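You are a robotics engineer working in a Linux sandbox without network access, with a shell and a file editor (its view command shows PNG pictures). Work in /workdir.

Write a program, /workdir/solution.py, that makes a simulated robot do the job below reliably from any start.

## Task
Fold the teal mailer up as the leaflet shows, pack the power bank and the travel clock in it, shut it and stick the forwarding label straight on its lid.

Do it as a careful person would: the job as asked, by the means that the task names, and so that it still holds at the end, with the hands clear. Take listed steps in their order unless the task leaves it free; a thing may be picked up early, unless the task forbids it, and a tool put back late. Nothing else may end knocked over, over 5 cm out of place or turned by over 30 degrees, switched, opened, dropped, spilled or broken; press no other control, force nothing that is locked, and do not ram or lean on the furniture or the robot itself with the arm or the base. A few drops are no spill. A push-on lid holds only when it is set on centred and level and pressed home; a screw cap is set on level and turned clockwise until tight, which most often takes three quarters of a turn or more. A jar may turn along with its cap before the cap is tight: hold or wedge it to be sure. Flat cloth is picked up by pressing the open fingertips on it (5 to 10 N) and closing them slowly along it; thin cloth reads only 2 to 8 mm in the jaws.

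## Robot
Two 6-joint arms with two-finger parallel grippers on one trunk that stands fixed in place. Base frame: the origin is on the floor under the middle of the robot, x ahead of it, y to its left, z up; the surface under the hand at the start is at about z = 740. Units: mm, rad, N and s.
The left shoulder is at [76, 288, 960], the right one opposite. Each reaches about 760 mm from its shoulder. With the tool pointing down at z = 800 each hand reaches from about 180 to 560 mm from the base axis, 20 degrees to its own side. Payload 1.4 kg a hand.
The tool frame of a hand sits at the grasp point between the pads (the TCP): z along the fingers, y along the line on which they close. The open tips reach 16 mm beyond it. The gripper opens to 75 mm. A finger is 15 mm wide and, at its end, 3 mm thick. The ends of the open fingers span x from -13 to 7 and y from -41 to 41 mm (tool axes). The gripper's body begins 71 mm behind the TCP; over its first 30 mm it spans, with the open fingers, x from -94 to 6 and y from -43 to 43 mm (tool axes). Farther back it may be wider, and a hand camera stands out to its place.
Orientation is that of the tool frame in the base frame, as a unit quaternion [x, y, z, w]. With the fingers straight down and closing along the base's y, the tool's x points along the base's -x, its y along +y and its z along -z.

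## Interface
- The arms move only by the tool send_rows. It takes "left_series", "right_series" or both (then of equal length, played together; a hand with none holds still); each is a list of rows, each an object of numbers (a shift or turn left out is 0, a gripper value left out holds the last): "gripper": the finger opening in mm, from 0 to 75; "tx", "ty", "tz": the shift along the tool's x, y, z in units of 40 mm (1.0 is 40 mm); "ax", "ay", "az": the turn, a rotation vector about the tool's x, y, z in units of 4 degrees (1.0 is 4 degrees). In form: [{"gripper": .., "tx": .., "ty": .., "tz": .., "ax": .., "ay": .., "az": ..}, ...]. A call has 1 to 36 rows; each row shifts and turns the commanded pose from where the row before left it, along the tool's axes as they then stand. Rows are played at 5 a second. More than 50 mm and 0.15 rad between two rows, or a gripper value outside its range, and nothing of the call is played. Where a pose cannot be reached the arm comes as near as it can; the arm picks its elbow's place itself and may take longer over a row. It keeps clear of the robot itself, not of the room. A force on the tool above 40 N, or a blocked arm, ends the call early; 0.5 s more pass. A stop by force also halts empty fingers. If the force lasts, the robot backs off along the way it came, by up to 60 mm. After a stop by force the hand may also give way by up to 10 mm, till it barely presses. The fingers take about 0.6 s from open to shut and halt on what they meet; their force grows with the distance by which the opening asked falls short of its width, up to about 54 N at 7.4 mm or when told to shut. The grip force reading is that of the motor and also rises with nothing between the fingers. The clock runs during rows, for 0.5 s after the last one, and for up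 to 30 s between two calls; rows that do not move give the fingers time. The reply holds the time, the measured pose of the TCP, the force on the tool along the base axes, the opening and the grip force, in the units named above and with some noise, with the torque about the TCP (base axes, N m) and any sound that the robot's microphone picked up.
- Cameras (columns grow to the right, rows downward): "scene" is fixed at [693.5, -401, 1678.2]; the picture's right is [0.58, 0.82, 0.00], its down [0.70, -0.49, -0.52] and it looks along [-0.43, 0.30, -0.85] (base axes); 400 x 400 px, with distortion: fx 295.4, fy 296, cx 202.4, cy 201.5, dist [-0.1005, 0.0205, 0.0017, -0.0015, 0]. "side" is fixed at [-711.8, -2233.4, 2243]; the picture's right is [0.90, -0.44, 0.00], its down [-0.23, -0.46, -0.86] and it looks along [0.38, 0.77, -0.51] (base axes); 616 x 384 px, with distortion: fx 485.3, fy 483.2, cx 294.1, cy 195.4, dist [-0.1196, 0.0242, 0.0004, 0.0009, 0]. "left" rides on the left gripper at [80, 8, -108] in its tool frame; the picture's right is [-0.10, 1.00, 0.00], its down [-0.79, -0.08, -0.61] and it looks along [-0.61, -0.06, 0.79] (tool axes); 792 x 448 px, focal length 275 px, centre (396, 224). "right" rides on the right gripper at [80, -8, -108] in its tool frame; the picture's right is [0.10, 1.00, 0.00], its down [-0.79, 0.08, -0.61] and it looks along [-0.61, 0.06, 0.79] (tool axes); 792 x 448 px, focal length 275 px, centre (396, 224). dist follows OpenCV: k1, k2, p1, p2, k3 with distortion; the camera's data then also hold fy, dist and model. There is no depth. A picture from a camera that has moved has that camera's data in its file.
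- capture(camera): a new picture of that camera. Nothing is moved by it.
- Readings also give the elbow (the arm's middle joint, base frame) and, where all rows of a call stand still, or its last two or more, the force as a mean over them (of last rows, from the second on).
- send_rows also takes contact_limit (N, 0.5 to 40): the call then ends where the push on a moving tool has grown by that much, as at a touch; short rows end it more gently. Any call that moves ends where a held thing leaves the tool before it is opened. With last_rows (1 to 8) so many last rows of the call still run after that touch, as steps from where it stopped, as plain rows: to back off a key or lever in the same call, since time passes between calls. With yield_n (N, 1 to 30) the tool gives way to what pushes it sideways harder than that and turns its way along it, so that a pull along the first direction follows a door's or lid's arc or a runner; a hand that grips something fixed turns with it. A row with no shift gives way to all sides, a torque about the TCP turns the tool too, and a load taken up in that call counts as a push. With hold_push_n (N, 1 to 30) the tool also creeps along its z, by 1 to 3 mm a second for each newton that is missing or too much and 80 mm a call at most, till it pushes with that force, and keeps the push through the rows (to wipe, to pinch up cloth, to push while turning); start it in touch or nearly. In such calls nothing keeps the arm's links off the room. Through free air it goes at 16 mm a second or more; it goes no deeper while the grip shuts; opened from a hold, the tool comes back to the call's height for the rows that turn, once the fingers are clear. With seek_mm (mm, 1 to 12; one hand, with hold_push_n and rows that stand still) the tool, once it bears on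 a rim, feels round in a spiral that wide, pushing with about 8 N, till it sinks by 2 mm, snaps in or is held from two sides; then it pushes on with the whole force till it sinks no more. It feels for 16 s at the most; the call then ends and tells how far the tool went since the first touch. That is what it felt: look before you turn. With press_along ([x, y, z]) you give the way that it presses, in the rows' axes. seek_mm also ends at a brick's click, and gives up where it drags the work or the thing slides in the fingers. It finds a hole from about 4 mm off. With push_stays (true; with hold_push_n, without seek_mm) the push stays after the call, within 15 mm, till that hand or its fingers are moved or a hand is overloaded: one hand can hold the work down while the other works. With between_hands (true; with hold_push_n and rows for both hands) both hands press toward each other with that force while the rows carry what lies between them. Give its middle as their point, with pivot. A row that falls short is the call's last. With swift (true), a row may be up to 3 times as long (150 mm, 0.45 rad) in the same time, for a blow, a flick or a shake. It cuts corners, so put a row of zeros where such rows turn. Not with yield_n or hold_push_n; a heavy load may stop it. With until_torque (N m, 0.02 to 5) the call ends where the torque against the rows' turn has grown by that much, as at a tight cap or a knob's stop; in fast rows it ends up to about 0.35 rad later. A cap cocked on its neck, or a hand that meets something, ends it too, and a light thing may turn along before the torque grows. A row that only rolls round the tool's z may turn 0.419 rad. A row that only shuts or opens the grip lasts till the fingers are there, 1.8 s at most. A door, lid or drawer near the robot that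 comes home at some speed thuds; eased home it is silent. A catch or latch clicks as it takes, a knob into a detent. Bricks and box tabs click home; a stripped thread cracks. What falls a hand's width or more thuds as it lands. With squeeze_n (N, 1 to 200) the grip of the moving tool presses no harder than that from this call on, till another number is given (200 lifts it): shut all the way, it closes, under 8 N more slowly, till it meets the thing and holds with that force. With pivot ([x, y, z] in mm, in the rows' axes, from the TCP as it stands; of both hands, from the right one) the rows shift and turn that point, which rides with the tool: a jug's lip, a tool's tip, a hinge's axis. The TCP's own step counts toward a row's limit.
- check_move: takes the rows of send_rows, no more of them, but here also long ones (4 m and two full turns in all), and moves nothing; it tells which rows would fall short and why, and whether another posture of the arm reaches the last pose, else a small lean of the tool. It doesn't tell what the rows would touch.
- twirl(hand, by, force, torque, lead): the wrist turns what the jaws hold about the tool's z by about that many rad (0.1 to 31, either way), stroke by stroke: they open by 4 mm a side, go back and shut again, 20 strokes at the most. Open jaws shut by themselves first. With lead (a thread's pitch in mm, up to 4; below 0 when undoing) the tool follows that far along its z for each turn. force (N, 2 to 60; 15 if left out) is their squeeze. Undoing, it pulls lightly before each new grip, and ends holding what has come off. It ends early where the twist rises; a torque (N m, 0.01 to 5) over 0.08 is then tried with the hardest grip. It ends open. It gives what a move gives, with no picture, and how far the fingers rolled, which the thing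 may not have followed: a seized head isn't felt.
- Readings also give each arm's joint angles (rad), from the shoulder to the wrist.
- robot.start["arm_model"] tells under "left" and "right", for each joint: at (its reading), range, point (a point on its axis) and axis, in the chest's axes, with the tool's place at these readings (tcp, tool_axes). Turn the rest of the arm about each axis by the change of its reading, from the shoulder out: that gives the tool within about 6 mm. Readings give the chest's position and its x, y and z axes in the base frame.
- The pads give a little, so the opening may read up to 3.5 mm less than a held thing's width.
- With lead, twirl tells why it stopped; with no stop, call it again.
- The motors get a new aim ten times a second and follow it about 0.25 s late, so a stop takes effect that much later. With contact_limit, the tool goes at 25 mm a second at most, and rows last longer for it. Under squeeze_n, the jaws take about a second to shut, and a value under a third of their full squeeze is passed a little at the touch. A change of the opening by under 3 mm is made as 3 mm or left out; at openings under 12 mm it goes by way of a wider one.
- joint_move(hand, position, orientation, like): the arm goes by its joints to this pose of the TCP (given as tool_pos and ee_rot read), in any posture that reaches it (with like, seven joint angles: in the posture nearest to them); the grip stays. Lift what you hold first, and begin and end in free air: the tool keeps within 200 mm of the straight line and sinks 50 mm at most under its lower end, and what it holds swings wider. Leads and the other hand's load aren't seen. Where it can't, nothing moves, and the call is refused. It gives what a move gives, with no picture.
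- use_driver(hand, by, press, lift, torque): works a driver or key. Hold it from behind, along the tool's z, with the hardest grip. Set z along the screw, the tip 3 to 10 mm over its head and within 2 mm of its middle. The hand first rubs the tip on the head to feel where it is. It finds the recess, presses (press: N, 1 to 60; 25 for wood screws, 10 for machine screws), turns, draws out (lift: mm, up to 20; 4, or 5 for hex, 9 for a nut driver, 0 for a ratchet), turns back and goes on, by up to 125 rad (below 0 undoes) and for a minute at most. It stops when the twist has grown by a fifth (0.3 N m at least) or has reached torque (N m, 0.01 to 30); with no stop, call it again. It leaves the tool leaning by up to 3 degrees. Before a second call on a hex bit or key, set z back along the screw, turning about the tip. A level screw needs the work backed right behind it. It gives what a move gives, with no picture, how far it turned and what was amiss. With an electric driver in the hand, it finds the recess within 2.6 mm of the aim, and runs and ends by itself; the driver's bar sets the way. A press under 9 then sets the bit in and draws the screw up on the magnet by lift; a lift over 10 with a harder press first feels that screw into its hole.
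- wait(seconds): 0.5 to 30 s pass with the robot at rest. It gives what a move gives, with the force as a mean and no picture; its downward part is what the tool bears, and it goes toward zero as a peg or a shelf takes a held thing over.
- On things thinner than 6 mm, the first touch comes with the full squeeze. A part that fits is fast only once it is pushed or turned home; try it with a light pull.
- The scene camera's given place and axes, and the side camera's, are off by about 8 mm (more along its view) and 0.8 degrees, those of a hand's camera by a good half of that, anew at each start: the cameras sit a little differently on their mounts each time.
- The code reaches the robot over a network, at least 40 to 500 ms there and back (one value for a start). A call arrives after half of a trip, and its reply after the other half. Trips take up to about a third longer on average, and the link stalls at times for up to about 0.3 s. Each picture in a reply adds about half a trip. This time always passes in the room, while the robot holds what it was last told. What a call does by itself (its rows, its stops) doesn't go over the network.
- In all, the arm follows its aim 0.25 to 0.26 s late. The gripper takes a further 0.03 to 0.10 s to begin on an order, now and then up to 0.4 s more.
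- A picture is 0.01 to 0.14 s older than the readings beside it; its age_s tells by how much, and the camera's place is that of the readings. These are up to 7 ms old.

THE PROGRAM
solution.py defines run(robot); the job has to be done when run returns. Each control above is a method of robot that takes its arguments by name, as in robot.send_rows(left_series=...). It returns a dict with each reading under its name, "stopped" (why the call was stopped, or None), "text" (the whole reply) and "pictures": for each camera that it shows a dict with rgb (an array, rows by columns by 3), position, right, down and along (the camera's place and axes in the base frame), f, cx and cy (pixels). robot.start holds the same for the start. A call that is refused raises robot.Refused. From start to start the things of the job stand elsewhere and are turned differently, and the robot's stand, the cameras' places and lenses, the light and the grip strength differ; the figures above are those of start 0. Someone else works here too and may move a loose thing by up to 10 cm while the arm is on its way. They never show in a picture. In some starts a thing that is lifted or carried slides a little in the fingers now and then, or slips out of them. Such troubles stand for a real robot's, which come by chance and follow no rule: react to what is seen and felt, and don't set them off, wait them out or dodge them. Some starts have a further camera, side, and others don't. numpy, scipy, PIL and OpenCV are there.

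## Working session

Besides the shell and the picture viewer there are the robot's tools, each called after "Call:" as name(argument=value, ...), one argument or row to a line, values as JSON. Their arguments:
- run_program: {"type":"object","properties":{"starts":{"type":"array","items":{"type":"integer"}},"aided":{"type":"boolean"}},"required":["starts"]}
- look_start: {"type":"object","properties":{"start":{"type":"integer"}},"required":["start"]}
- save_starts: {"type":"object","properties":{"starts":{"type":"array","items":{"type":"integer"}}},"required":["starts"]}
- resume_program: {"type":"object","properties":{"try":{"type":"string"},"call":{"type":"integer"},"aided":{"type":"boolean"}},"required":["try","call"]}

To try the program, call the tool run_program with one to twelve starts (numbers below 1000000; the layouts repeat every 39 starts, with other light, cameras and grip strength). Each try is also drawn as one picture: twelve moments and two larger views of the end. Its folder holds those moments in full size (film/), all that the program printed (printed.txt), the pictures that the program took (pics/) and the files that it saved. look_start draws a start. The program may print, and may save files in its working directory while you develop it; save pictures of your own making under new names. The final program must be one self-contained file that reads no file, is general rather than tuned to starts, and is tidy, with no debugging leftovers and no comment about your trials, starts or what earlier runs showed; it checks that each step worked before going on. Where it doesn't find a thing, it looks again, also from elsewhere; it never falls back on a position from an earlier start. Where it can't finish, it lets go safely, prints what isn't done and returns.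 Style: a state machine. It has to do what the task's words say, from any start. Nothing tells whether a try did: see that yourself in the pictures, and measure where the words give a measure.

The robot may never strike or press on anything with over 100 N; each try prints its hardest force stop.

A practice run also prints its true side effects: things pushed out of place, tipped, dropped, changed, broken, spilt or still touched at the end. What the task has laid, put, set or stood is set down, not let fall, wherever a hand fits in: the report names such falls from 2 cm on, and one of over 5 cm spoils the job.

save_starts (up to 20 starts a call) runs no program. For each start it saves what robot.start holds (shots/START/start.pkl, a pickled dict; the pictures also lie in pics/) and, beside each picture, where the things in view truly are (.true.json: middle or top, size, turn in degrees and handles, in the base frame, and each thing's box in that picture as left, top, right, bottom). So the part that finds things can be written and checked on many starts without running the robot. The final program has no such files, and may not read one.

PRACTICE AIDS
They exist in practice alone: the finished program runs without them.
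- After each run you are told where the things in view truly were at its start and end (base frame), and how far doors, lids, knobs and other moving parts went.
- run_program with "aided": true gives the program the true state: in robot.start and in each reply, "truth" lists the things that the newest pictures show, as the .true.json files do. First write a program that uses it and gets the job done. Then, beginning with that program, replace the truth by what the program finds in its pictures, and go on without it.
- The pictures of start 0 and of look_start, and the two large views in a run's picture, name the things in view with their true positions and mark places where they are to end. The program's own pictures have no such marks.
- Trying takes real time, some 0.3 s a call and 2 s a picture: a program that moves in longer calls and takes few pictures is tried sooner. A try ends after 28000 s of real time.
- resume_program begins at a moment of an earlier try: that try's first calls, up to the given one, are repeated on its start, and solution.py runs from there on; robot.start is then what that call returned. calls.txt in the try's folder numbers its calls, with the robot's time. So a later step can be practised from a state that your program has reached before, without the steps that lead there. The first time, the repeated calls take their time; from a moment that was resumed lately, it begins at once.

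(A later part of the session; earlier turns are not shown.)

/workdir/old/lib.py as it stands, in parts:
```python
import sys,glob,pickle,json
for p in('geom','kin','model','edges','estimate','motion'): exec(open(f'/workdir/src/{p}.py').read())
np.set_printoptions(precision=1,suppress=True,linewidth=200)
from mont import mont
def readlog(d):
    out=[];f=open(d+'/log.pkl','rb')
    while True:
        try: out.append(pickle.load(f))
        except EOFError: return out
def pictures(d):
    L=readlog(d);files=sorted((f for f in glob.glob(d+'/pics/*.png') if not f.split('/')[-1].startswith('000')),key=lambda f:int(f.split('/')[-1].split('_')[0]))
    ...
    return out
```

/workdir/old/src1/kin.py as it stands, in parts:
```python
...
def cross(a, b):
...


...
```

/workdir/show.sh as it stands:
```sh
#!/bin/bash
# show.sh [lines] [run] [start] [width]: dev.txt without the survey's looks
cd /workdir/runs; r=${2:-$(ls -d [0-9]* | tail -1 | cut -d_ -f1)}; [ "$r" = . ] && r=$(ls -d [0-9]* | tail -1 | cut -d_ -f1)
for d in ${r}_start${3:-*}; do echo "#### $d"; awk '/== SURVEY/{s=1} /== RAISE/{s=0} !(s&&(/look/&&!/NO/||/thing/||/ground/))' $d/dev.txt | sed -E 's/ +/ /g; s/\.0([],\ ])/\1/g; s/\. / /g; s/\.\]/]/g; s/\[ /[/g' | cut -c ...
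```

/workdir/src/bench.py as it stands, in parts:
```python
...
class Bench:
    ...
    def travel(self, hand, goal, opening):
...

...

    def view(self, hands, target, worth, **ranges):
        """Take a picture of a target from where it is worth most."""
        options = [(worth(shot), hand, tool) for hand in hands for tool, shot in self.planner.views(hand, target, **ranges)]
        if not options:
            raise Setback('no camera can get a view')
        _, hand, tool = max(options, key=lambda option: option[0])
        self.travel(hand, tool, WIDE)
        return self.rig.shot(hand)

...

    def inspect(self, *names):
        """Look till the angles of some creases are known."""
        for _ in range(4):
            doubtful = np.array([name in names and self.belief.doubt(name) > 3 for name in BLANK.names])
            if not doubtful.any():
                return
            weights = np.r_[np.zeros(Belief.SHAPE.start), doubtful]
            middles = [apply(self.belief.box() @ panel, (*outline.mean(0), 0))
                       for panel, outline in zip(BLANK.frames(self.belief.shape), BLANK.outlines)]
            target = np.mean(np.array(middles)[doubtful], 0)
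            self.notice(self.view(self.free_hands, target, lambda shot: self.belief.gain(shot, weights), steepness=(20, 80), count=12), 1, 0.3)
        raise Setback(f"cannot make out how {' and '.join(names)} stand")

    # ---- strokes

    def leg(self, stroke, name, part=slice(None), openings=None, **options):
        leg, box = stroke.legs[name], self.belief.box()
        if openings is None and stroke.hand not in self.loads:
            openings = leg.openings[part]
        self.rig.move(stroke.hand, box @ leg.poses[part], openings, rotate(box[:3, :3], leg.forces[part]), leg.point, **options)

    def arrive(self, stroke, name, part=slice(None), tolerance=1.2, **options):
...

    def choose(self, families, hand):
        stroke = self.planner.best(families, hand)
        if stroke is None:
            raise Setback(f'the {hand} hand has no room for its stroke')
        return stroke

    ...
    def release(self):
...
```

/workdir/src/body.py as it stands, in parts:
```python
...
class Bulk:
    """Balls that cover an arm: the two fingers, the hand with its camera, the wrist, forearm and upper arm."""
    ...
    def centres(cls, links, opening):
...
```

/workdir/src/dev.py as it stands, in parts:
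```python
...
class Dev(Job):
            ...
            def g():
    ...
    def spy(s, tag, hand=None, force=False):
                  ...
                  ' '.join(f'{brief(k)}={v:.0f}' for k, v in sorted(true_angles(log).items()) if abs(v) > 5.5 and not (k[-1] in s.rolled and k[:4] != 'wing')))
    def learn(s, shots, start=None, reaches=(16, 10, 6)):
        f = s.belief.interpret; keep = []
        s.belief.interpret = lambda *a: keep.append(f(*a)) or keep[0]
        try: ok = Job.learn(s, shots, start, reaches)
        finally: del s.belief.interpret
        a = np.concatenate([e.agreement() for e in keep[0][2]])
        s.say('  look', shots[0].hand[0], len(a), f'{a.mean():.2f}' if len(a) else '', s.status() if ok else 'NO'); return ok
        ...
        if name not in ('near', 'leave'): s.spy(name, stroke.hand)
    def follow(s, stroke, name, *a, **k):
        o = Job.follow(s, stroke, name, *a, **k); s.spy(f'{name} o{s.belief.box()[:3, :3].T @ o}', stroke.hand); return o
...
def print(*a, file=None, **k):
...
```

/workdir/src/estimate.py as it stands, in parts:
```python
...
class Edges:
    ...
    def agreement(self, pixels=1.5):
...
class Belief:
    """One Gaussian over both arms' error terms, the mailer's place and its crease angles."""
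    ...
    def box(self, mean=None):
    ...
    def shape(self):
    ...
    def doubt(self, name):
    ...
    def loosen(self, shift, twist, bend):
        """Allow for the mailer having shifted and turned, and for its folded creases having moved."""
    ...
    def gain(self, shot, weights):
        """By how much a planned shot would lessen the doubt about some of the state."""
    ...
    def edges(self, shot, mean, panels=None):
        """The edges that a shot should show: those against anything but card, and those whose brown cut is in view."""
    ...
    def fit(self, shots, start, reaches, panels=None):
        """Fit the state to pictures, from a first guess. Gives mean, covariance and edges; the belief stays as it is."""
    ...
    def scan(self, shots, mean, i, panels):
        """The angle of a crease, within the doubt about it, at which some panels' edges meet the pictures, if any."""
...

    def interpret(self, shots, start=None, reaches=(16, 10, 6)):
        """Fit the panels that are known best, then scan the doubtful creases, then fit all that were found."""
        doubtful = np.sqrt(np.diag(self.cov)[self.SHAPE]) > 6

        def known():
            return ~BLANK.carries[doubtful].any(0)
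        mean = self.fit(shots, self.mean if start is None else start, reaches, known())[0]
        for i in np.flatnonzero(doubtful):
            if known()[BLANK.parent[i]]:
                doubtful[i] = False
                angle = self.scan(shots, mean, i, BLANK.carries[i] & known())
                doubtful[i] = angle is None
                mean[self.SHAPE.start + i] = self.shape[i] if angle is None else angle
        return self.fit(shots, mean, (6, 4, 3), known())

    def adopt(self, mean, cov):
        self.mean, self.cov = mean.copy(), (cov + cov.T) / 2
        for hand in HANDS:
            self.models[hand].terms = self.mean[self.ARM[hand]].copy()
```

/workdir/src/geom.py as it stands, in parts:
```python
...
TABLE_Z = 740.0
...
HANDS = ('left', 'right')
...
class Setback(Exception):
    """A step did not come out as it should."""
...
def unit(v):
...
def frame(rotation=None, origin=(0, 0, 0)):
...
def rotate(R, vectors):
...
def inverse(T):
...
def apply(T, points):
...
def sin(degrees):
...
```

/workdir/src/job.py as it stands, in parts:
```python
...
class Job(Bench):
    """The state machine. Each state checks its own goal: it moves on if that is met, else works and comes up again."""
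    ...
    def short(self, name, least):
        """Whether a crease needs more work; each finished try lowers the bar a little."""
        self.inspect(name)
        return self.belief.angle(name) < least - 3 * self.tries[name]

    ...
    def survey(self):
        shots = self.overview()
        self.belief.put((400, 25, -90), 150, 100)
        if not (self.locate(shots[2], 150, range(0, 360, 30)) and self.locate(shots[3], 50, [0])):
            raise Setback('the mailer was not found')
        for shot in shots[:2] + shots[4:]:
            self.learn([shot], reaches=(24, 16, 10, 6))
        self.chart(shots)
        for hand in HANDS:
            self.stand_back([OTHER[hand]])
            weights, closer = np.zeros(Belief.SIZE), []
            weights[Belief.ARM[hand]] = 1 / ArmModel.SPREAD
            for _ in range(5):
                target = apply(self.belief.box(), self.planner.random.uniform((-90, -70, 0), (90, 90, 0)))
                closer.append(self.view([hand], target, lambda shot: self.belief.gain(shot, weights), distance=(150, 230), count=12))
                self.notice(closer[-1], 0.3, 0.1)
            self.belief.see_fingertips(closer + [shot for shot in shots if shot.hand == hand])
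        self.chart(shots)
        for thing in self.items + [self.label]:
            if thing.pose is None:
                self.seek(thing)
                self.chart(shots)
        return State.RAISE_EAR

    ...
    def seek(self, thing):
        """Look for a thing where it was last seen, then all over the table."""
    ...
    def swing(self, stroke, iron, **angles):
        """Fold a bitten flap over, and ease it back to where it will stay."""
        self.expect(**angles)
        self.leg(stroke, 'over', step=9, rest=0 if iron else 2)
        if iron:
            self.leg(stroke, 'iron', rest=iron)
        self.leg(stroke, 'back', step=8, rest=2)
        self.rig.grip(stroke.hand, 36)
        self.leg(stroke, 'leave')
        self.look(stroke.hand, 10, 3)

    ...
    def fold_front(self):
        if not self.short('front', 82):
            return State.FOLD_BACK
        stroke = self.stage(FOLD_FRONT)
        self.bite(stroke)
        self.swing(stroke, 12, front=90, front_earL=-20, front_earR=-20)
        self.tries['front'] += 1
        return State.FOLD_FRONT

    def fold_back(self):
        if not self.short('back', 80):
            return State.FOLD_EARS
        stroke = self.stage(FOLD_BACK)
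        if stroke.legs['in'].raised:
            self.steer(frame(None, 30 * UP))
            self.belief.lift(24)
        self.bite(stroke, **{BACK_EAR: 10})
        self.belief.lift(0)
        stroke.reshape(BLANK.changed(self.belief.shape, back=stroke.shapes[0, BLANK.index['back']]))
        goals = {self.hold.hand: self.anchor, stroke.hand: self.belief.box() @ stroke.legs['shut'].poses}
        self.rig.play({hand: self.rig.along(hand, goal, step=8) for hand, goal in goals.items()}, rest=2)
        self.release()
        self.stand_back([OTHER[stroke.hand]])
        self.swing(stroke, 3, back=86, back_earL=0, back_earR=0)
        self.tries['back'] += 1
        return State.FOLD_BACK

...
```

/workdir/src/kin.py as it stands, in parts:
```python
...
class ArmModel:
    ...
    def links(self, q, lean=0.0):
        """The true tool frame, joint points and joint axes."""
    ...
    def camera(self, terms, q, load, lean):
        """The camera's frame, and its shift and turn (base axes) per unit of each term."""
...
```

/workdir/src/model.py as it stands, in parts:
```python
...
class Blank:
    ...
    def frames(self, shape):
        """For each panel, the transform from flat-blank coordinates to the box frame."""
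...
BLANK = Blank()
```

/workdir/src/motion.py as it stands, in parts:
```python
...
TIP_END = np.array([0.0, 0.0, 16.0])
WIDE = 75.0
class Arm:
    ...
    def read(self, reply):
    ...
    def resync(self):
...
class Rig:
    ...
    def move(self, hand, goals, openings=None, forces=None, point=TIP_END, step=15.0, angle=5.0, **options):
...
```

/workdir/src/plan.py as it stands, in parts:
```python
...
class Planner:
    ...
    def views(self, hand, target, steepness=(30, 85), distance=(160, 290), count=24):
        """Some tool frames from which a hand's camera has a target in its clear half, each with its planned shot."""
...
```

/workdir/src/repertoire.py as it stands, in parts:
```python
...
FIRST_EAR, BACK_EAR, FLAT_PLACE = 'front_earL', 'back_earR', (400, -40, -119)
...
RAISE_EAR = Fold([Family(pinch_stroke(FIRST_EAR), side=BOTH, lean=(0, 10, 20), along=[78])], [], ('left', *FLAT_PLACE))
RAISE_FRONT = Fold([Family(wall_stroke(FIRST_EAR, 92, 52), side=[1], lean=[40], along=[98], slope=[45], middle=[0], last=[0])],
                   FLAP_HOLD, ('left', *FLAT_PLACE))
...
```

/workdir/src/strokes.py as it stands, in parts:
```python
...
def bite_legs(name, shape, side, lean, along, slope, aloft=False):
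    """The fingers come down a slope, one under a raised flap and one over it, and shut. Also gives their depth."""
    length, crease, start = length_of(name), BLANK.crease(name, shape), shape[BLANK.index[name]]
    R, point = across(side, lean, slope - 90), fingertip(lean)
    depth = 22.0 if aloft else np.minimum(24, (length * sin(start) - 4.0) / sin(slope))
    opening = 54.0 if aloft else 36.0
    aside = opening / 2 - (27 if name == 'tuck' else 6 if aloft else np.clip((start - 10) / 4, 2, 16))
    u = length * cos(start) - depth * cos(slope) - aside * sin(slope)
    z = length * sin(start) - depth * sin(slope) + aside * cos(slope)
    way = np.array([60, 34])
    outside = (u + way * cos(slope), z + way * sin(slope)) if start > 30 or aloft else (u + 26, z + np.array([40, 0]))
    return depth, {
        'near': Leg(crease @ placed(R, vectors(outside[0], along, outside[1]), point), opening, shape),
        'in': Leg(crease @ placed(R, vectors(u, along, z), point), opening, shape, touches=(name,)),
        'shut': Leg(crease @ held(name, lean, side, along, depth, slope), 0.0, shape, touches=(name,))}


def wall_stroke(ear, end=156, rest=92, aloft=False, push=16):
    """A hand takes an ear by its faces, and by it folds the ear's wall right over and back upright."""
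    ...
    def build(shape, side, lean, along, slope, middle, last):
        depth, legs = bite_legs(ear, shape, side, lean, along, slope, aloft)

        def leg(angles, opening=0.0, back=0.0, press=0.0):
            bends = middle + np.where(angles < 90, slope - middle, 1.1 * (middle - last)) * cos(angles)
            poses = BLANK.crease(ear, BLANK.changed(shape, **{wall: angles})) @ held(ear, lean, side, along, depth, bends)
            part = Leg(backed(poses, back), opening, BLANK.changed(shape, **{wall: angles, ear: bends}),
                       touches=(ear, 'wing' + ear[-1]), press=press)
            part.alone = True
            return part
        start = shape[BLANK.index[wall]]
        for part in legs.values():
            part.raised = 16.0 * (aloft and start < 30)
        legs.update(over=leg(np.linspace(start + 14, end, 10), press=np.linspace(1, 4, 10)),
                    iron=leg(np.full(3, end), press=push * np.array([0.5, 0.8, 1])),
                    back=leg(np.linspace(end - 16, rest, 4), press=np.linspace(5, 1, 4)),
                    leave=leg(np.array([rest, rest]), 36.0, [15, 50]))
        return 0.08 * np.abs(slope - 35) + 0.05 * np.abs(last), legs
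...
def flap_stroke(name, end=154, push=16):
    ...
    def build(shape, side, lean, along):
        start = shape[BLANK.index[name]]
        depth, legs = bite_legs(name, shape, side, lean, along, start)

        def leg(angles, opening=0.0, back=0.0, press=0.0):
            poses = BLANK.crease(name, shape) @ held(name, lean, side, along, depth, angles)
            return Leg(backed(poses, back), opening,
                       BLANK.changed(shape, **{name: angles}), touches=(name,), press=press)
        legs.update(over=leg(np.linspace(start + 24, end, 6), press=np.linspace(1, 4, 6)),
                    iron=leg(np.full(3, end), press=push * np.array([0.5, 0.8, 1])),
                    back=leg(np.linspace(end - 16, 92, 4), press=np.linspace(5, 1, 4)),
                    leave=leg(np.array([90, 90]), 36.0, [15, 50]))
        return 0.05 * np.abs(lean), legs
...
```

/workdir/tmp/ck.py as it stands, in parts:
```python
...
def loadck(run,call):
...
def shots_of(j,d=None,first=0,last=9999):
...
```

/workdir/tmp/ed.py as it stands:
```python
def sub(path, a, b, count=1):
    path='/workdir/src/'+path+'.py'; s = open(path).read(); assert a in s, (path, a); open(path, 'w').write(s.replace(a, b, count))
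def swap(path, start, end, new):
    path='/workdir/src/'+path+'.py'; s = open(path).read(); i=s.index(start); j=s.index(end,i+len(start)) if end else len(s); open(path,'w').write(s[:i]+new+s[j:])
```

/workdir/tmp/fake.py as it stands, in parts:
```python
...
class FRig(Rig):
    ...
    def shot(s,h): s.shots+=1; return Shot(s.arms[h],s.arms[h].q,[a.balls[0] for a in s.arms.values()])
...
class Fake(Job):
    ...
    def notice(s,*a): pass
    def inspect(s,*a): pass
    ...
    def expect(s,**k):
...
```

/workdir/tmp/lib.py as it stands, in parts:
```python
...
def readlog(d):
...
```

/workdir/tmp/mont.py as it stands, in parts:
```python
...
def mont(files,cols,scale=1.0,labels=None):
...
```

```bash
cd /workdir && ./show.sh 400 . '*' 150 | grep -v -E "stroke|==|spy (press|in|shut|back) "
```

```text
#### 102_start24
33 grasp r facing=1 lean=25 tilt=0 skew=0 along=0 m=16
35 spot travel clock [419.2 -292.5] 58 [399, -296, 749] 58.0
40 spot travel clock [418.2 -292.4] 59 [399, -296, 749] 58.0
53 look l 255 0.93 [400.1 -29.7 254.4] d[16 1 0]
63 spy roll [-100.3 -77.3 15.1] w 44.5 F [-2.1 -2.1 12.3] [384, -31, 742] -106 0 feL=12
65 spy open [-120.1 -78.6 12 ] w 74.4 F [-0.4 2.7 9.2] [384, -31, 742] -106 0 feL=6
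67 look l 242 0.96 [401 -30.3 254.5] d[17 2 1] feL=14
69 look l 258 0.93 [400.1 -30.2 254.5] d[16 2 1] feL=14
79 spy roll [-102.2 -76.2 15.3] w 47.8 F [-3 -1.2 13.4] [384, -33, 742] -106 0 feL=49
81 spy open [-118.6 -76.7 13.1] w 74.6 F [-0.7 3.3 9.1] [384, -33, 742] -106 0 feL=20
83 look l 244 0.97 [401.3 -31 254.6] d[17 2 1] feL=22
84 grasp r facing=-1 lean=25 tilt=0 skew=0 along=0 m=14
86 spot power bank [537.1 -331.7] -31 [515, -336, 748] -32.0
89 spot power bank [537.2 -332.7] -32 [515, -336, 748] -32.0
99 drag [401.3 -31 254.6] [400 -75 -119]
102 look l 276 0.93 [403.3 -31.2 254.4] d[19 2 0] feL=20
106 look l 289 0.93 [405 -69.7 244.8] d[21 0 1] feL=20
106 take r x=80 y=0 facing=150 lean=10 m=16
109 look r 196 0.97 [402.9 -68.7 244.7] d[19 1 1] feL=20
115 look l 239 0.93 [400.3 -67.7 245.1] d[16 2 1] feL=20
 !! 118 stopped in row 6 (left hand): the force on the tool passed its limit at 40 N (the readings are from after the stop); the commanded pose is now
118 XX a move ended early: stopped in row 6 (left hand): the force on the tool passed its limit at 40 N (the readings are from after the stop); the co
119 spy at trouble [384, -70, 741] -116 0 feL=20
134 look l 287 0.98 [401.6 -65.6 245 ] d[16 1 1] feL=18
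134 look r 337 0.99 [400.2 -67.2 244.9] d[14 -0 1] feL=19
134 look l 127 0.99 [402.6 -65 244.8] d[17 2 1] feL=19
134 look r 303 0.99 [401.9 -67.9 244.9] d[16 -1 1] feL=19
134 take r x=80 y=0 facing=150 lean=10 m=16
137 look r 184 0.97 [404.2 -66.5 244.8] d[18 1 1] feL=19
143 look l 239 0.94 [401.4 -65.3 244.9] d[15 2 1] feL=20
156 spy over [-122.4 -42 42.9] w 1.9 F [2.5 -2.1 5.2] [399, -71, 742] -116 1 f=87
161 look l 222 0.94 [407.9 -68.3 243.8] d[21 -0 1] f=45 feL=15
161 drag [407.9 -68.3 243.8] [400 -40 -119]
164 look l 251 0.98 [408.4 -67.8 243.4] d[21 0 0] f=45 feL=15
168 look l 247 0.98 [405 -39.5 240.8] d[22 1 1] f=45 feL=15
171 look r 150 0.96 [403.9 -38.7 240.6] d[21 2 1] f=44 feL=15
181 spy over [-35.5 -11.1 30.6] w 2.9 F [-3.3 1.2 9.4] [394, -40, 746] -120 5 f=144 feL=-14 feR=-14
183 spy iron [-30.8 -13.1 14.5] w 2.6 F [-3.2 3.1 17.5] [389, -41, 741] -119 0 f=153 feL=-44 feR=-44
188 look r 193 0.94 [403.2 -33.1 241.8] d[19 2 1] f=89 feR=-20? feL=-20
188 take l side=-1 lean=15 along=-40 m=29
191 look l 221 0.91 [402.2 -35.9 241.8] d[18 -1 1] f=90 feR=-19 feL=-21
208 look r 244 0.93 [402.8 -34.5 241.5] d[20 -2 1] TILT 5 f=86 feR=-19 feL=-21
224 spy over [109.8 23.1 32 ] w 3 F [-1.3 6.2 22.8] [370, -15, 747] -114 4 b=146 beL=-19 beR=-23 f=88 feR=-21
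 !! 225 stopped in row 6 (right hand): the force on the tool passed its limit at 40 N (the readings are from after the stop); the commanded pose is no
225 XX a move ended early: stopped in row 6 (right hand): the force on the tool passed its limit at 40 N (the readings are from after the stop); the c
226 spy at trouble [367, -16, 758] -112 11 b=147 beL=-28 beR=-30 f=95 feR=-22 oR=10
226 end cpu 22 clock 553
#### 102_start3
35 grasp r facing=1 lean=25 tilt=0 skew=0 along=0 m=14
37 spot travel clock [582.1 -187.1] 106 [588, -161, 749] -71.0
41 spot travel clock [581.3 -187.1] 107 [588, -161, 749] -71.0
51 drag [464 27.1 267.7] [400 -40 -119]
54 look l 270 0.97 [464.4 28.6 267.5] d[6 -19 -3]
58 look l 279 0.97 [420.2 -21.1 249.7] d[4 -19 -3]
61 look l 267 0.98 [417.6 -20.9 250 ] d[2 -19 -3]
70 spy roll [-91.5 -76.8 14.6] w 44.4 F [-1.3 -2.6 12.2] [416, -2, 742] -107 0 feL=15
72 spy open [-111.3 -77.7 10.6] w 74.5 F [-0.6 3.9 6.8] [416, -2, 742] -107 0 feL=15
74 look l 248 0.97 [416.6 -21.3 249.9] d[2 -18 -3] feL=18
76 look l 269 0.97 [416.6 -21.2 249.8] d[2 -18 -3] feL=18
86 spy roll [-98.3 -76.8 13.9] w 48.1 F [-1.7 -1.9 14.9] [415, -7, 742] -107 0 feL=48
88 spy open [-114.2 -77.3 11.7] w 74.5 F [-0.6 3.8 8.2] [415, -7, 742] -107 0 feL=20
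90 look l 247 0.97 [416.4 -26.6 250.9] d[1 -19 -3] feL=22
91 grasp r facing=1 lean=25 tilt=0 skew=0 along=0 m=15
93 spot power bank [445.4 -278.8] 85 [457, -260, 748] -92.0
96 spot power bank [445 -279.4] 85 [457, -260, 748] -92.0
106 take r x=80 y=0 facing=150 lean=10 m=16
108 look r 194 0.97 [417.2 -25 250.9] d[2 -17 -3] feL=22
115 look l 241 0.93 [416.9 -25.4 250.6] d[2 -17 -3] feL=20
127 spy over [-119.5 -42.6 43.1] w 2 F [2.3 -1.7 5.4] [429, -12, 744] -107 1 f=86
132 look l 229 0.95 [418.8 -28.3 248.4] d[3 -17 -3] f=43 feL=17
135 look r 114 0.97 [418.5 -27.2 248.4] d[3 -16 -3] f=43 feL=17
145 spy over [-34.8 -8.8 29 ] w 2.9 F [-0.4 -4.6 10.6] [428, -9, 745] -109 4 f=143 feL=-9 feR=-10
147 spy iron [-30.7 -11.5 15 ] w 2.6 F [-2.7 3.1 16.1] [423, -11, 741] -108 0 f=150 feL=-35 feR=-34
152 look r 182 0.92 [412.3 -22.3 249.3] d[2 -17 -3] f=87 feR=-20?(-14) feL=-20?(-7)
152 take l side=-1 lean=15 along=-40 m=35
155 look l 193 0.94 [412.2 -24.1 249.4] d[2 -19 -3] f=86 feR=-20?(-14) feL=-7
171 look r 234 0.93 [413 -26.2 249.3] d[4 -19 -3] TILT 6 f=83 feR=-20?(-14) feL=-7
187 spy over [102.9 20.3 38.5] w 2.6 F [2.2 0.6 10.1] [391, 16, 745] -101 4 b=144 beL=-13 beR=-18 f=85 feR=-14
189 spy iron [108.6 18 27.7] w 2.6 F [2.5 0.8 16 ] [394, 13, 749] -103 5 b=148 beL=-25 beR=-25 f=85 feR=-14
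194 look r 336 0.87 [416.4 -17.6 252.8] d[3 -21 -3] f=85 b=81 feR=-13 feL=-8
194 take l side=-1 lean=42 along=-40 m=19
197 look l 313 0.82 [416.7 -18.7 252.5] d[4 -22 -3] f=84 b=80 feR=-14 feL=-8 beL=-0(-9)
209 look r 359 0.83 [417.3 -15.5 252.7] d[2 -17 -3] f=89 b=78 feR=-14 feL=-8 beL=-2(-9)
215 spy over [69.2 -19.7 32.4] w 0 F [3.5 -3 0.5] [416, 2, 742] -104 0 b=79 f=88 feL=-7 feR=124
220 spy over o[1.3 7.4 1.8] [48 -35.5 31.9] w 0 F [1 -1.6 -2.4] [416, 1, 742] -104 0 b=79 beL=-9 f=88 feL=-7 feR=160
224 look r 312 0.88 [420.5 -14.9 253 ] d[4 -16 -3] f=88 b=78 feR=151?(88) feL=-8
226 look r 135 0.91 [419.6 -14.7 252.7] d[4 -16 -3] f=89 b=77 feR=151?(89) feL=-8 beL=-4(-9)
228 look r 93 0.85 [419.2 -15.6 252.8] d[3 -17 -3] f=88 b=78 feR=151?(88) feL=-8 beL=-4(-9)
230 look r 251 0.96 [418 -15.3 252.6] d[2 -16 -3] f=89 b=79 feR=151?(88) feL=-8 beL=-6
232 look r 277 0.95 [419 -15 252.5] d[3 -16 -3] f=89 b=79 feR=152?(88) feL=-7 beL=-7
232 XX cannot make out how front_earR stand fold_ears:2381 short:2194 inspect:1998
233 spy at trouble [416, 1, 742] -104 0 b=79 beL=-9 f=89 feL=-7 feR=88
248 look l 428 0.97 [418.9 -17.2 252.7] d[3 -18 -3] f=86 b=78 feR=152?(88) feL=-8 beL=-7
248 look r 316 0.96 [417.6 -16.6 252.7] d[2 -18 -3] f=85 b=78 feR=152?(88) feL=-7 beL=-7
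248 look l 242 0.97 [418.3 -15.9 252.9] d[2 -17 -3] f=85 b=78 feR=152?(88) feL=-7 beL=-7
248 look r 297 0.95 [419.1 -18.3 253 ] d[3 -19 -3] f=87 b=78 feR=156?(88) feL=-7 beL=-8
250 look l 194 0.85 [418.1 -19.6 253 ] d[2 -21 -3] f=85 b=78 feR=156?(88) feL=-7 beL=-8
252 look l 192 0.92 [418.6 -18.3 252.7] d[3 -19 -3] f=86 b=78 feR=156?(88) feL=-7 beL=-8
254 look l 207 0.95 [418.7 -19.7 252.6] d[3 -21 -3] f=86 b=78 feR=156?(88) feL=-7 beL=-8?
256 look l 82 0.94 [418.8 -19.9 252.7] d[3 -21 -3] f=86 b=78 feR=156?(88) feL=-7 beL=-8?
256 XX cannot make out how front_earR stand fold_ears:2381 short:2194 inspect:1998
257 spy at trouble [416, 1, 741] -104 0 b=78 f=86 feL=-7 feR=88
257 end cpu 26 clock 507
#### 102_start6
35 drag [357.5 -38.4 -68.6] [400 -40 -119]
39 look l 203 0.91 [356.9 -38.7 -68.7] d[-11 1 0]
43 look l 167 0.95 [387.2 -30.1 -98.2] d[-9 -0 -0]
43 drag [387.2 -30.1 -98.2] [400 -40 -119]
46 look l 260 0.97 [385.9 -28.9 -98.4] d[-10 1 -0]
50 look l 280 0.97 [397.2 -33.5 -114.6] d[-10 1 -1]
53 look l 281 0.96 [394.1 -33.4 -114.1] d[-13 1 -0]
63 spy roll [-95.2 -76.6 13.5] w 43.6 F [-0.6 -1.8 12.6] [407, -34, 742] -114 0 feL=13
65 spy open [-115.3 -76.8 11 ] w 74.1 F [-0.9 3.8 8.3] [407, -34, 742] -114 0 feL=13
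67 look l 270 0.97 [392.5 -33.8 -114.2] d[-13 0 -0] feL=17(13)
69 look l 281 0.96 [392.7 -33.9 -114.3] d[-13 0 -0] feL=17(13)
79 spy roll [-101.1 -75.6 13.4] w 47.2 F [-1.7 -2 11.9] [406, -36, 742] -114 0 feL=50
81 spy open [-115.7 -75.7 12.2] w 74.4 F [-1.3 2.8 8.2] [406, -36, 742] -114 0 feL=20
83 look l 275 0.97 [392.4 -36.3 -113.7] d[-13 1 -1] feL=24(20)
83 take r x=80 y=0 facing=150 lean=10 m=16
86 look r 190 0.97 [394.4 -36.3 -113.7] d[-11 1 -1] feL=24(20)
92 look l 246 0.94 [392 -35.8 -113.5] d[-13 1 -1] feL=21
 !! 97 stopped in row 6 (left hand): the force on the tool passed its limit at 40 N (the readings are from after the stop); the commanded pose is now 
97 XX a move ended early: stopped in row 6 (left hand): the force on the tool passed its limit at 40 N (the readings are from after the stop); the com
98 spy at trouble [405, -37, 741] -113 0 feL=20
113 look l 318 0.98 [394.7 -33.4 -113.6] d[-14 1 0] feL=20
113 look r 334 0.98 [395.6 -34.4 -113.6] d[-13 -0 0] feL=21
113 look l 189 0.90 [395.9 -32.9 -113.8] d[-13 1 0] feL=21
113 look r 291 0.99 [396.5 -35 -113.5] d[-12 -1 0] feL=22
113 take r x=80 y=0 facing=150 lean=10 m=16
116 look r 181 0.96 [397.5 -33 -113.7] d[-11 1 0] feL=22
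123 look l 245 0.90 [393.9 -31.5 -113.6] d[-15 2 0] feL=22
136 spy over [-116.2 -44.1 41.9] w 2.1 F [1.8 -1.8 5.9] [416, -37, 743] -115 1 f=87
141 look l 248 0.96 [389.7 -35.7 -116.9] d[-12 0 0] f=44 feL=16
141 drag [389.7 -35.7 -116.9] [400 -40 -119]
144 look l 262 0.97 [391.7 -35.4 -117.2] d[-10 1 -0] f=44 feL=15
148 look l 258 0.97 [399.3 -38.3 -118 ] d[-9 1 0] f=44 feL=16
151 look r 151 0.95 [397.8 -37.4 -118.2] d[-10 2 -0] f=43 feL=15
161 spy over [-33.7 -11.6 29.6] w 3 F [-0.5 -1.6 10.4] [419, -39, 747] -119 5 f=143 feL=-9 feR=-9
163 spy iron [-27.2 -16 13.3] w 2.7 F [-2.9 2.3 17.6] [413, -42, 741] -118 0 f=152 feL=-38 feR=-38
168 look r 161 0.87 [394.3 -37.1 -117.3] d[-13 -0 -0] f=87 feR=-20? feL=-20?(-14)
168 take l side=1 lean=15 along=-40 m=8
171 look l 225 0.76 [397.4 -41.8 -116.6] d[-10 -5 0] f=85 feR=-20? feL=-13
185 carry [394.3 -37.1 -117.3] [430 10 -123] [428 8.6 -123.4]
192 look r 239 0.93 [427.4 10.3 -123.5] d[-12 -2 -1] TILT 6 f=85 feR=-20? feL=-13
208 spy over [102.2 21.3 41.8] w 2.3 F [0.7 1.4 8.4] [428, 39, 745] -116 4 b=143 beR=-19 f=85 feR=-17
210 spy iron [109.3 21.6 31.4] w 2.3 F [-0.5 0.4 12.6] [429, 36, 749] -117 5 b=147 beL=-23 beR=-25 f=85 feR=-17
215 look r 354 0.91 [436.8 16.2 -121 ] d[-10 -4 -1] f=86 b=80 feR=-17 feL=-14
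215 take l side=-1 lean=30 along=-40 m=16
218 look l 273 0.87 [436.8 15.6 -120.8] d[-10 -4 -1] f=85 b=79 feR=-16 feL=-15 beL=-10
231 look r 233 0.94 [434.6 15.9 -120.8] d[-12 -4 -1] f=89 b=77 feR=-16 feL=-13 beL=-8
237 spy over [69.9 -19.1 31.9] w 0 F [3.5 -1.9 1.9] [447, 20, 742] -120 0 b=78 f=89 feL=-14 feR=116
241 spy over o[-3.9 6 1.4] [50.9 -38.9 29.1] w 0 F [4.8 -1 2.3] [447, 20, 742] -120 0 b=78 f=89 feL=-13 feR=168
245 look r 371 0.83 [435.9 15.3 -121 ] d[-11 -5 -1] f=91 b=78 feR=96(91) feL=-14 beL=-9?
248 look r 423 0.82 [436 18 -120.4] d[-11 -2 -0] f=94(88) b=78 feR=95(91) feL=-14 beL=-10
254 spy over [67.6 25.5 28.3] w 0 F [3.9 -0.9 2.4] [447, 22, 741] -119 0 b=73 beR=116 f=88 feL=-13 feR=91
259 spy over o[-7.2 -2.2 5.9] [47.1 42.5 26.5] w 0 F [3.8 -2.3 2.9] [447, 22, 741] -120 0 b=66 beR=151 f=88 feL=-13 feR=91
263 look r 332 0.88 [437 16.9 -119.9] d[-10 -4 0] f=90 b=67 feR=94?(91) beR=86(79) feL=-14? beL=-10?
265 look r 168 0.66 [439.1 17.6 -120.5] d[-8 -3 -1] f=90 b=67 feR=92 beR=81 feL=-14? beL=-10?
265 XX no camera can get a view fold_ears:2381 short:2194 inspect:1997 view:1946
266 spy at trouble [447, 21, 741] -120 0 b=66 beL=-8 beR=79 f=88 feL=-13 feR=91
266 end cpu 30 clock 504
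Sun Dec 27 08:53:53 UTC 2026
```

```bash
cd /workdir/tmp && cat > rq.py <<'EOF'
from ck import *
run,ck,a,b=sys.argv[1],sys.argv[2],int(sys.argv[3]),int(sys.argv[4]); j=loadck(run,ck); box=j.belief.box()
for n,name,kw,r,t in readlog(j.dir):
    if a<=n<=b and name=='send_rows':
        for h in HANDS:
            if h+'_series' in kw and (len(sys.argv)<6 or h[0]==sys.argv[5]):
                arm=j.arms[h]; arm.read(r); arm.resync(); L=arm.model.links(arm.q); T=L[0]
                J=np.array([np.r_[np.cross(ax,T[:3,3]-p)/1000,ax] for p,ax in zip(L[1],L[2])]).T
                B=Bulk.centres(L,arm.width); g=B[:,2]-TABLE_Z-Bulk.RADII
                print(n,h[0],len(kw[h+'_series']),'tip',apply(inverse(box)@T,TIP_END),'F',np.array(r[h+'_contact_force']),'q',np.degrees(arm.q).round(),'amp',np.abs(np.linalg.inv(J.T)[:3]).max().round(1),'low',g.argmin(),g.min().round(1),g[36:].argmin()+36,g[36:].min().round(1), 'STOP'*bool(r['stopped']))
EOF
python3 rq.py 102_start24 83 116 119 l; python3 rq.py 102_start24 134 144 151 l;python3 rq.py 102_start6 83 93 97 l; python3 rq.py 102_start24 188 221 225 r;  python3 rq.py 102_start3 152 186 190 r; sed -n 60,141p ../src/kin.py
```

```text
            J = np.concatenate([cross(axes, T[..., None, :3, 3] - points), 200 * axes], -1)
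            q = q + np.linalg.solve(J @ np.swapaxes(J, -1, -2) + 20 * np.eye(6), J @ error[..., None])[..., 0]
        return q


def camera_mount(side):
    """The hand camera's nominal frame in the tool frame; side is +1 for the left hand."""
    axes = [[-0.0975 * side, 0.9952, 0], [-0.7867, -0.077 * side, -0.6125], [-0.6095, -0.06 * side, 0.7905]]
    return frame(orthonormal(np.array(axes).T), [80, 7.9 * side, -107.8])


class ArmModel:
    """Where the tool and its camera truly are, given the motors' angles and the arm's error terms.

    The terms: base shift and tilt (6), joint zeros (6), sag per unit load (6), play (6), camera mount (6).
    """
    SIZE = 30
    MEAN = np.r_[0, 0, -2, 0, -0.5, 0, np.zeros(6), 0, 0.03, 0.21, 0.46, 0.45, 0,
                 -0.17, -0.06, -0.02, 0, -0.08, -0.02, np.zeros(6)]
    SPREAD = np.r_[3, 3, 5, 0.6, 0.6, 0.3, 2.5, 1.5, 1.5, 3, 2, 2, 0.01, 0.05, 0.1, 0.25, 0.25, 0.01,
                   np.full(6, 0.06), 4, 4, 9, 0.5, 0.5, 0.5]
    MASSES = np.triu(np.tile([1.3, 1.0, 0.45, 0.4, 0.7], (6, 1)), -1)
    STIFFNESS = np.array([55, 70, 70, 22, 12, 12.0])
    SHUNNED = np.array([0, 0, 0, 0, 6, 0])

    def __init__(self, chain):
        self.chain = chain
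        self.mount = camera_mount(chain.side)
        self.terms = self.MEAN.copy()

    def load(self, q):
        """Gravity's torque on each joint (N m), from rough link masses."""
        T, points, axes = self.chain.forward(q)
        hand = apply(T, (-40, 0, -100))[..., None, :]
        centres = np.concatenate([(points[..., 1:5, :] + points[..., 2:6, :]) / 2, hand], -2)
        lever = self.MASSES @ centres - self.MASSES.sum(1)[:, None] * points
        return 0.00981 * cross(lever, axes)[..., 2] - (0, 8, 5, 0, 0, 0)

    def base(self, terms):
        return placed(rot_exp(np.radians(terms[3:6])), self.chain.points[0] + terms[:3], self.chain.points[0])

    def bend(self, terms, load, lean):
        return np.radians(terms[6:12] + terms[12:18] * load + terms[18:24] * lean)

    def links(self, q, lean=0.0):
        """The true tool frame, joint points and joint axes."""
        base = self.base(self.terms)
        T, points, axes = self.chain.forward(q + self.bend(self.terms, self.load(q), lean))
        return base @ T, apply(base, points), axes @ base[:3, :3].T

    def true_mount(self, terms):
        return self.mount @ frame(rot_exp(np.radians(terms[27:30])), terms[24:27])

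    def camera(self, terms, q, load, lean):
        """The camera's frame, and its shift and turn (base axes) per unit of each term."""
        base = self.base(terms)
        T, points, axes = self.chain.forward(q + self.bend(terms, load, lean))
        C = base @ T @ self.true_mount(terms)
        points, axes = apply(base, points), axes @ base[:3, :3].T

        def turns(about, through):
            return np.radians(np.r_[cross(about, C[:3, 3] - through).T, about.T])
        joints = turns(axes, points)
        return C, np.c_[np.eye(6, 3), turns(np.eye(3), points[0]), joints, joints * load, joints * lean,
                        np.r_[C[:3, :3], np.zeros((3, 3))], turns(C[:3, :3].T, C[:3, 3])]

    def solve(self, goal, exact=True):
        """Motor angles that bring the tool truly to these frames, and the margin to the arm's limits (degrees)."""
        goal = inverse(self.base(self.terms)) @ goal
        links, stretch = self.chain.guess(goal)
        q = links - self.bend(self.terms, 0.0, 0.0)
        if exact:
            q = self.chain.refine(goal, links) - self.bend(self.terms, self.load(q), 0.0)
        return q, np.minimum(self.spare(q), (stretch - 8) / 2)

    def spare(self, q):
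        return (np.degrees(np.minimum(q - self.chain.limits[:, 0], self.chain.limits[:, 1] - q)) - self.SHUNNED).min(-1)

    def strain(self, q, force, point):
        """How far the soft joints must be urged beyond their angles to bear with a force at a tool point."""
        T, points, axes = self.chain.forward(q)
        return rotate(cross(axes, apply(T, point)[..., None, :] - points), force) / 1000 / self.STIFFNESS
```

```bash
cd /workdir/tmp && echo "from builtins import print" >> ck.py; python3 rq.py 102_start24 83 116 119 l; python3 rq.py 102_start24 134 144 151 l;python3 rq.py 102_start6 83 93 97 l; python3 rq.py 102_start24 188 221 225 r;  python3 rq.py 102_start3 152 186 190 r
```

```text
116 l 5 tip [-115.9  -66.9   17.3] F [-1.7  1.2  4.7] q [ 11.  36. 142. -36.  46.  20.] amp 4.7 low 1 2.1 47 33.6 
117 l 3 tip [-115.1  -63.1   17.3] F [-2.3  3.7  4.2] q [ 12.  37. 142. -37.  47.  20.] amp 4.7 low 1 2.3 59 33.7 
118 l 6 tip [-104.4  -65.3   17.5] F [-1.2 -0.8  0.7] q [ 14.  37. 144. -42.  49.  23.] amp 4.9 low 1 2.5 59 32.8 STOP
144 l 5 tip [-138.1 -101.9   16.7] F [-1.1  2.4  4.2] q [ 11.  36. 142. -34.  46.  19.] amp 4.6 low 1 1.6 47 33.5 
145 l 3 tip [-139.3  -94.2   17.8] F [-1.8  1.3  3.3] q [ 11.  37. 141. -35.  46.  19.] amp 4.6 low 1 2.6 47 34.0 
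146 l 3 tip [-138.9  -95.    17.4] F [ 2.7  0.2 -3.9] q [ 11.  36. 142. -36.  46.  19.] amp 4.6 low 1 2.4 59 33.3 
147 l 3 tip [-138.3  -94.6   19.3] F [-0.4  0.7 -4.6] q [ 11.  36. 141. -35.  46.  19.] amp 4.6 low 1 4.3 47 35.9 
148 l 6 tip [-118.7  -98.9   16.8] F [0.7 3.6 3.7] q [ 15.  36. 144. -40.  49.  23.] amp 4.8 low 1 1.9 47 34.0 
150 l 4 tip [-110.3  -98.    25.3] F [ 1.7 -1.4 -6.1] q [ 16.  34. 144. -39.  49.  24.] amp 4.8 low 1 22.3 47 41.9 
93 l 5 tip [-133.5 -100.1   17.7] F [-2.  -0.4  3.2] q [  5.  34. 148. -43.  43.  19.] amp 5.1 low 1 2.4 47 33.1 
94 l 3 tip [-135.3  -94.9   18.1] F [-2.6  0.7  3.6] q [  6.  34. 147. -44.  43.  19.] amp 5.1 low 1 3.0 59 32.2 
95 l 3 tip [-134.9  -95.5   18.5] F [ 3.   0.2 -3.1] q [  6.  34. 148. -44.  44.  19.] amp 5.1 low 1 3.3 59 32.8 
96 l 3 tip [-135.1  -95.2   18.7] F [-1.5 -0.1 -3.1] q [  6.  33. 147. -43.  43.  19.] amp 5.1 low 1 3.5 59 34.1 
97 l 6 tip [-124.5  -94.9   18. ] F [-0.6 -0.9  0.5] q [  9.  33. 150. -49.  47.  23.] amp 5.4 low 1 3.0 59 32.8 STOP
222 r 36 tip [114.   29.3  36.6] F [ 0.2 -1.   6.3] q [ 11.  28. 162. -54.  50. -71.] amp 7.2 low 1 33.2 59 35.7 
223 r 6 tip [111.1  21.9  31.6] F [ 6.1 -1.8 22.8] q [ 22.  39. 168. -77.  68. -82.] amp 8.4 low 1 28.3 47 40.7 
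225 r 6 tip [112.7  24.9  29.5] F [-0.2  0.9  1.9] q [ 22.  40. 168. -78.  70. -83.] amp 8.3 low 1 26.8 47 38.9 STOP
186 r 6 tip [105.8  21.8  38. ] F [-0.2 -2.3 10.1] q [ 20.  37. 160. -75.  55. -95.] amp 6.9 low 1 34.7 47 42.6 
188 r 7 tip [112.4  20.5  27.2] F [-0.1 -2.6 16. ] q [ 20.  38. 161. -75.  57. -95.] amp 6.9 low 1 24.1 47 35.3 
190 r 18 tip [119.1  62.4  38.2] F [-3.   0.7  3.5] q [  5.  31. 136. -29.  33. -51.] amp 4.7 low 59 5.5 59 5.5 
```

```bash
cd /workdir/tmp && cat > e1.py <<'EOF'
from ed import *
swap('estimate','    def interpret(self','    def adopt','''    def interpret(self, shots, start=None, reaches=(16, 10, 6)):
        """Fit the panels that are known best, then scan the doubtful creases, then fit all that were plainly found."""
        doubtful = np.sqrt(np.diag(self.cov)[self.SHAPE]) > 6
        unknown = doubtful.copy()

        def known():
            return ~BLANK.carries[unknown].any(0)
        mean = self.fit(shots, self.mean if start is None else start, reaches, known())[0]
        for i in np.flatnonzero(doubtful):
            if known()[BLANK.parent[i]]:
                unknown[i] = False
                angle = self.scan(shots, mean, i, BLANK.carries[i] & known())
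                unknown[i] = angle is None
                mean[self.SHAPE.start + i] = self.shape[i] if angle is None else angle
        fitted, cov, found = self.fit(shots, mean, (6, 4, 3), known())
        vague = doubtful & ~unknown & ((np.abs(fitted - mean) > 9) | (np.diag(cov) > 3.5 ** 2))[self.SHAPE]
        if not vague.any():
            return fitted, cov, found
        unknown |= vague
        mean[self.SHAPE][vague] = self.shape[vague]
        return self.fit(shots, mean, (6, 4, 3), known())

''')
swap('bench','    def inspect(self','    # ---- strokes','''    def inspect(self, name, tolerance=3.0):
        """Look till the angle of a crease is known to some degrees; if one hand cannot see it, the other lets go."""
        panel = BLANK.index[name]
        weights = np.eye(Belief.SIZE)[Belief.SHAPE.start + panel]
        for attempt in range(5):
            if self.belief.doubt(name) <= tolerance:
                return
            target = apply(self.belief.box() @ BLANK.frames(self.belief.shape)[panel], (*BLANK.outlines[panel].mean(0), 0))
            options = self.outlooks(self.free_hands, target, lambda shot: self.belief.gain(shot, weights), steepness=(20, 80), count=12)
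            if self.hold and (attempt > 1 or not options or options[0][0] < self.belief.doubt(name) - tolerance):
                self.release()
            elif options:
                self.notice(self.view(options), 1, 0.3)
        raise Setback(f'cannot make out how the {name} stands')

''')
swap('bench','    def view(self','    def learn','''    def outlooks(self, hands, target, worth, **ranges):
        """Worth, hand and tool frame of some views of a target, the best first."""
        options = [(worth(shot), hand, tool) for hand in hands for tool, shot in self.planner.views(hand, target, **ranges)]
        return sorted(options, key=lambda option: -option[0])

    def view(self, outlooks):
        """Take a picture from the best of some outlooks."""
        if not outlooks:
            raise Setback('no camera can get a view')
        _, hand, tool = outlooks[0]
        self.travel(hand, tool, WIDE)
        return self.rig.shot(hand)

    def gaze(self, hand, target):
        """Take a picture of a target from as nearly above it as may be."""
        return self.view(self.outlooks([hand], target, lambda shot: unit(shot.camera[:3, 3] - target)[2], steepness=(40, 88), distance=(180, 300)))

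''')
sub('job',"closer.append(self.view([hand], target, lambda shot: self.belief.gain(shot, weights), distance=(150, 230), count=12))",
 "outlooks = self.outlooks([hand], target, lambda shot: self.belief.gain(shot, weights), distance=(150, 230), count=12)\n                closer.append(self.view(outlooks))")
sub('job','''        self.inspect(name)
        return self.belief.angle(name) < least - 3 * self.tries[name]''','''        least -= 3 * self.tries[name]
        self.inspect(name, np.clip(abs(self.belief.angle(name) - least) / 2.5, 3.5, 6))
        return self.belief.angle(name) < least''')
# bite clearance
sub('strokes',"np.minimum(24, (length * sin(start) - 4.0) / sin(slope))","np.minimum(24, (length * sin(start) - 7.5) / sin(slope))")
sub('strokes',"    way = np.array([60, 34])\n    outside","    way, depth = np.array([60, 34]), np.minimum(depth + 5 * (not aloft), 24)\n    outside")
# force-led ironing
sub('strokes',"leg(np.linspace(start + 14, end, 10), press","leg(np.linspace(start + 14, end - 12, 10), press")
sub('strokes',"leg(np.linspace(start + 24, end, 6), press","leg(np.linspace(start + 24, end - 10, 6), press")
sub('repertoire',"wall_stroke(FIRST_EAR, 92, 52)","wall_stroke(FIRST_EAR, 104, 52)")
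sub('bench','''    def choose(self, families, hand):''','''    def press(self, stroke, name, **options):
        """Play a leg by its forces, never asking for a pose far beyond what the fingers have met."""
        leg, box, arm = stroke.legs[name], self.belief.box(), self.arms[stroke.hand]
        for pose, force in zip(box @ leg.poses, rotate(box[:3, :3], leg.forces)):
            ahead = (apply(pose, leg.point) - apply(arm.tool, leg.point)) @ unit(force)
            self.rig.move(stroke.hand, frame(None, -max(ahead - 2, 0) * unit(force)) @ pose, None, force, leg.point, **options)

    def choose(self, families, hand):''')
sub('job','''        self.leg(stroke, 'over', step=9, rest=0 if iron else 2)
        if iron:
            self.leg(stroke, 'iron', rest=iron)
''','''        self.leg(stroke, 'over', step=9, rest=1)
        if iron:
            self.press(stroke, 'iron', rest=iron)
''')
sub('job',"self.swing(stroke, 12, front=90","self.swing(stroke, 4, front=90")
sub('job',"self.swing(stroke, 3, back=86","self.swing(stroke, 2, back=86")
sub('dev',"    def follow(s, stroke","    def press(s, stroke, name, **k):\n        Job.press(s, stroke, name, **k); s.spy(name, stroke.hand)\n    def follow(s, stroke")
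EOF
python3 e1.py; cat > t1.py <<'EOF'
from ck import *
j=loadck('102_start3',224); S=shots_of(j,first=224,last=256); m0,c0=j.belief.mean.copy(),j.belief.cov.copy()
for n,s in S.items():
    j.belief.adopt(m0,c0); j.belief.expect('front_earR',88,43); j.belief.loosen(2,.6,2); m,c,f=j.belief.interpret([s]); k=Belief.SHAPE.start+BLANK.index['front_earR']
    print(n,s.hand,m[k].round(),np.sqrt(c[k,k]).round(1))
EOF
python3 t1.py
```

```text
224 right 88.0 43.0
226 right 91.0 0.5
228 right 88.0 43.0
230 right 89.0 0.6
232 right 89.0 0.5
241 left 88.0 43.0
242 right 88.0 43.0
244 left -2.0 0.8
245 right 89.0 0.8
247 left 88.0 43.0
248 right 91.0 2.6
250 left 89.0 2.2
252 left 0.0 0.4
254 left 2.0 0.4
256 left 87.0 1.6
```

```bash
cd /workdir/tmp && cat > t1.py <<'EOF'
from ck import *
j=loadck('102_start3',224); S=shots_of(j,first=209,last=256); b=j.belief; m0,c0=b.mean.copy(),b.cov.copy(); i=BLANK.index['front_earR']; k=Belief.SHAPE.start+i
ims=[]
for n,s in S.items():
    b.adopt(m0,c0); b.expect('front_earR',88,43); b.loosen(2,.6,2); known=~BLANK.carries[i]; m=b.fit([s],b.mean,(16,10,6),known)[0]; out=[]
    for a in range(-21,130,3):
        m[k]=a; e=b.edges(s,m,BLANK.carries[i]).seek(4).agreement(3); out.append((round(float((e-.4).sum()),1),a,len(e)))
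    print(n,s.hand,sorted(out)[::-1][:2],max(o for o in out if abs(o[1]-88)<5),max(o for o in out if o[1]<10))
    if n in (244,254): ims.append(s.image[...,::-1].copy())
cv2.imwrite('a.png',mont(ims,2,.8,['244','254']))
EOF
python3 t1.py
```

```text
209 right [(6.8, -15, 22), (5.6, -12, 16)] (-3.8, 90, 10) (6.8, -15, 22)
224 right [(8.9, 129, 15), (8.6, 117, 15)] (8.4, 84, 14) (-1.9, 9, 24)
226 right [(5.8, 93, 14), (5.7, 90, 14)] (5.7, 90, 14) (2.2, 0, 27)
228 right [(2.6, 93, 17), (1.2, 90, 17)] (1.2, 90, 17) (-2.0, 9, 14)
230 right [(8.2, 90, 14), (6.6, 93, 14)] (8.2, 90, 14) (2.8, 0, 28)
232 right [(8.9, 90, 15), (7.1, 87, 15)] (8.9, 90, 15) (2.4, 0, 29)
241 left [(0.0, 129, 0), (0.0, 126, 0)] (0.0, 90, 0) (0.0, 9, 0)
242 right [(0.0, 129, 0), (0.0, 126, 0)] (0.0, 90, 0) (0.0, 9, 0)
244 left [(6.3, -6, 25), (5.6, -3, 22)] (0.0, 90, 0) (6.3, -6, 25)
245 right [(10.0, 90, 17), (9.9, 87, 17)] (10.0, 90, 17) (2.2, -15, 15)
247 left [(1.2, 54, 2), (1.2, 51, 2)] (0.6, 90, 1) (1.2, 9, 2)
248 right [(14.6, 84, 26), (12.6, 93, 21)] (14.6, 84, 26) (10.8, 3, 24)
250 left [(7.1, 93, 14), (7.0, -18, 12)] (6.0, 87, 10) (7.0, -18, 12)
252 left [(9.8, 0, 30), (6.7, 90, 15)] (6.7, 90, 15) (9.8, 0, 30)
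254 left [(10.1, 3, 28), (9.2, 0, 29)] (1.0, 90, 5) (10.1, 3, 28)
256 left [(10.3, 87, 19), (9.8, 84, 18)] (10.3, 87, 19) (2.2, 0, 7)
```

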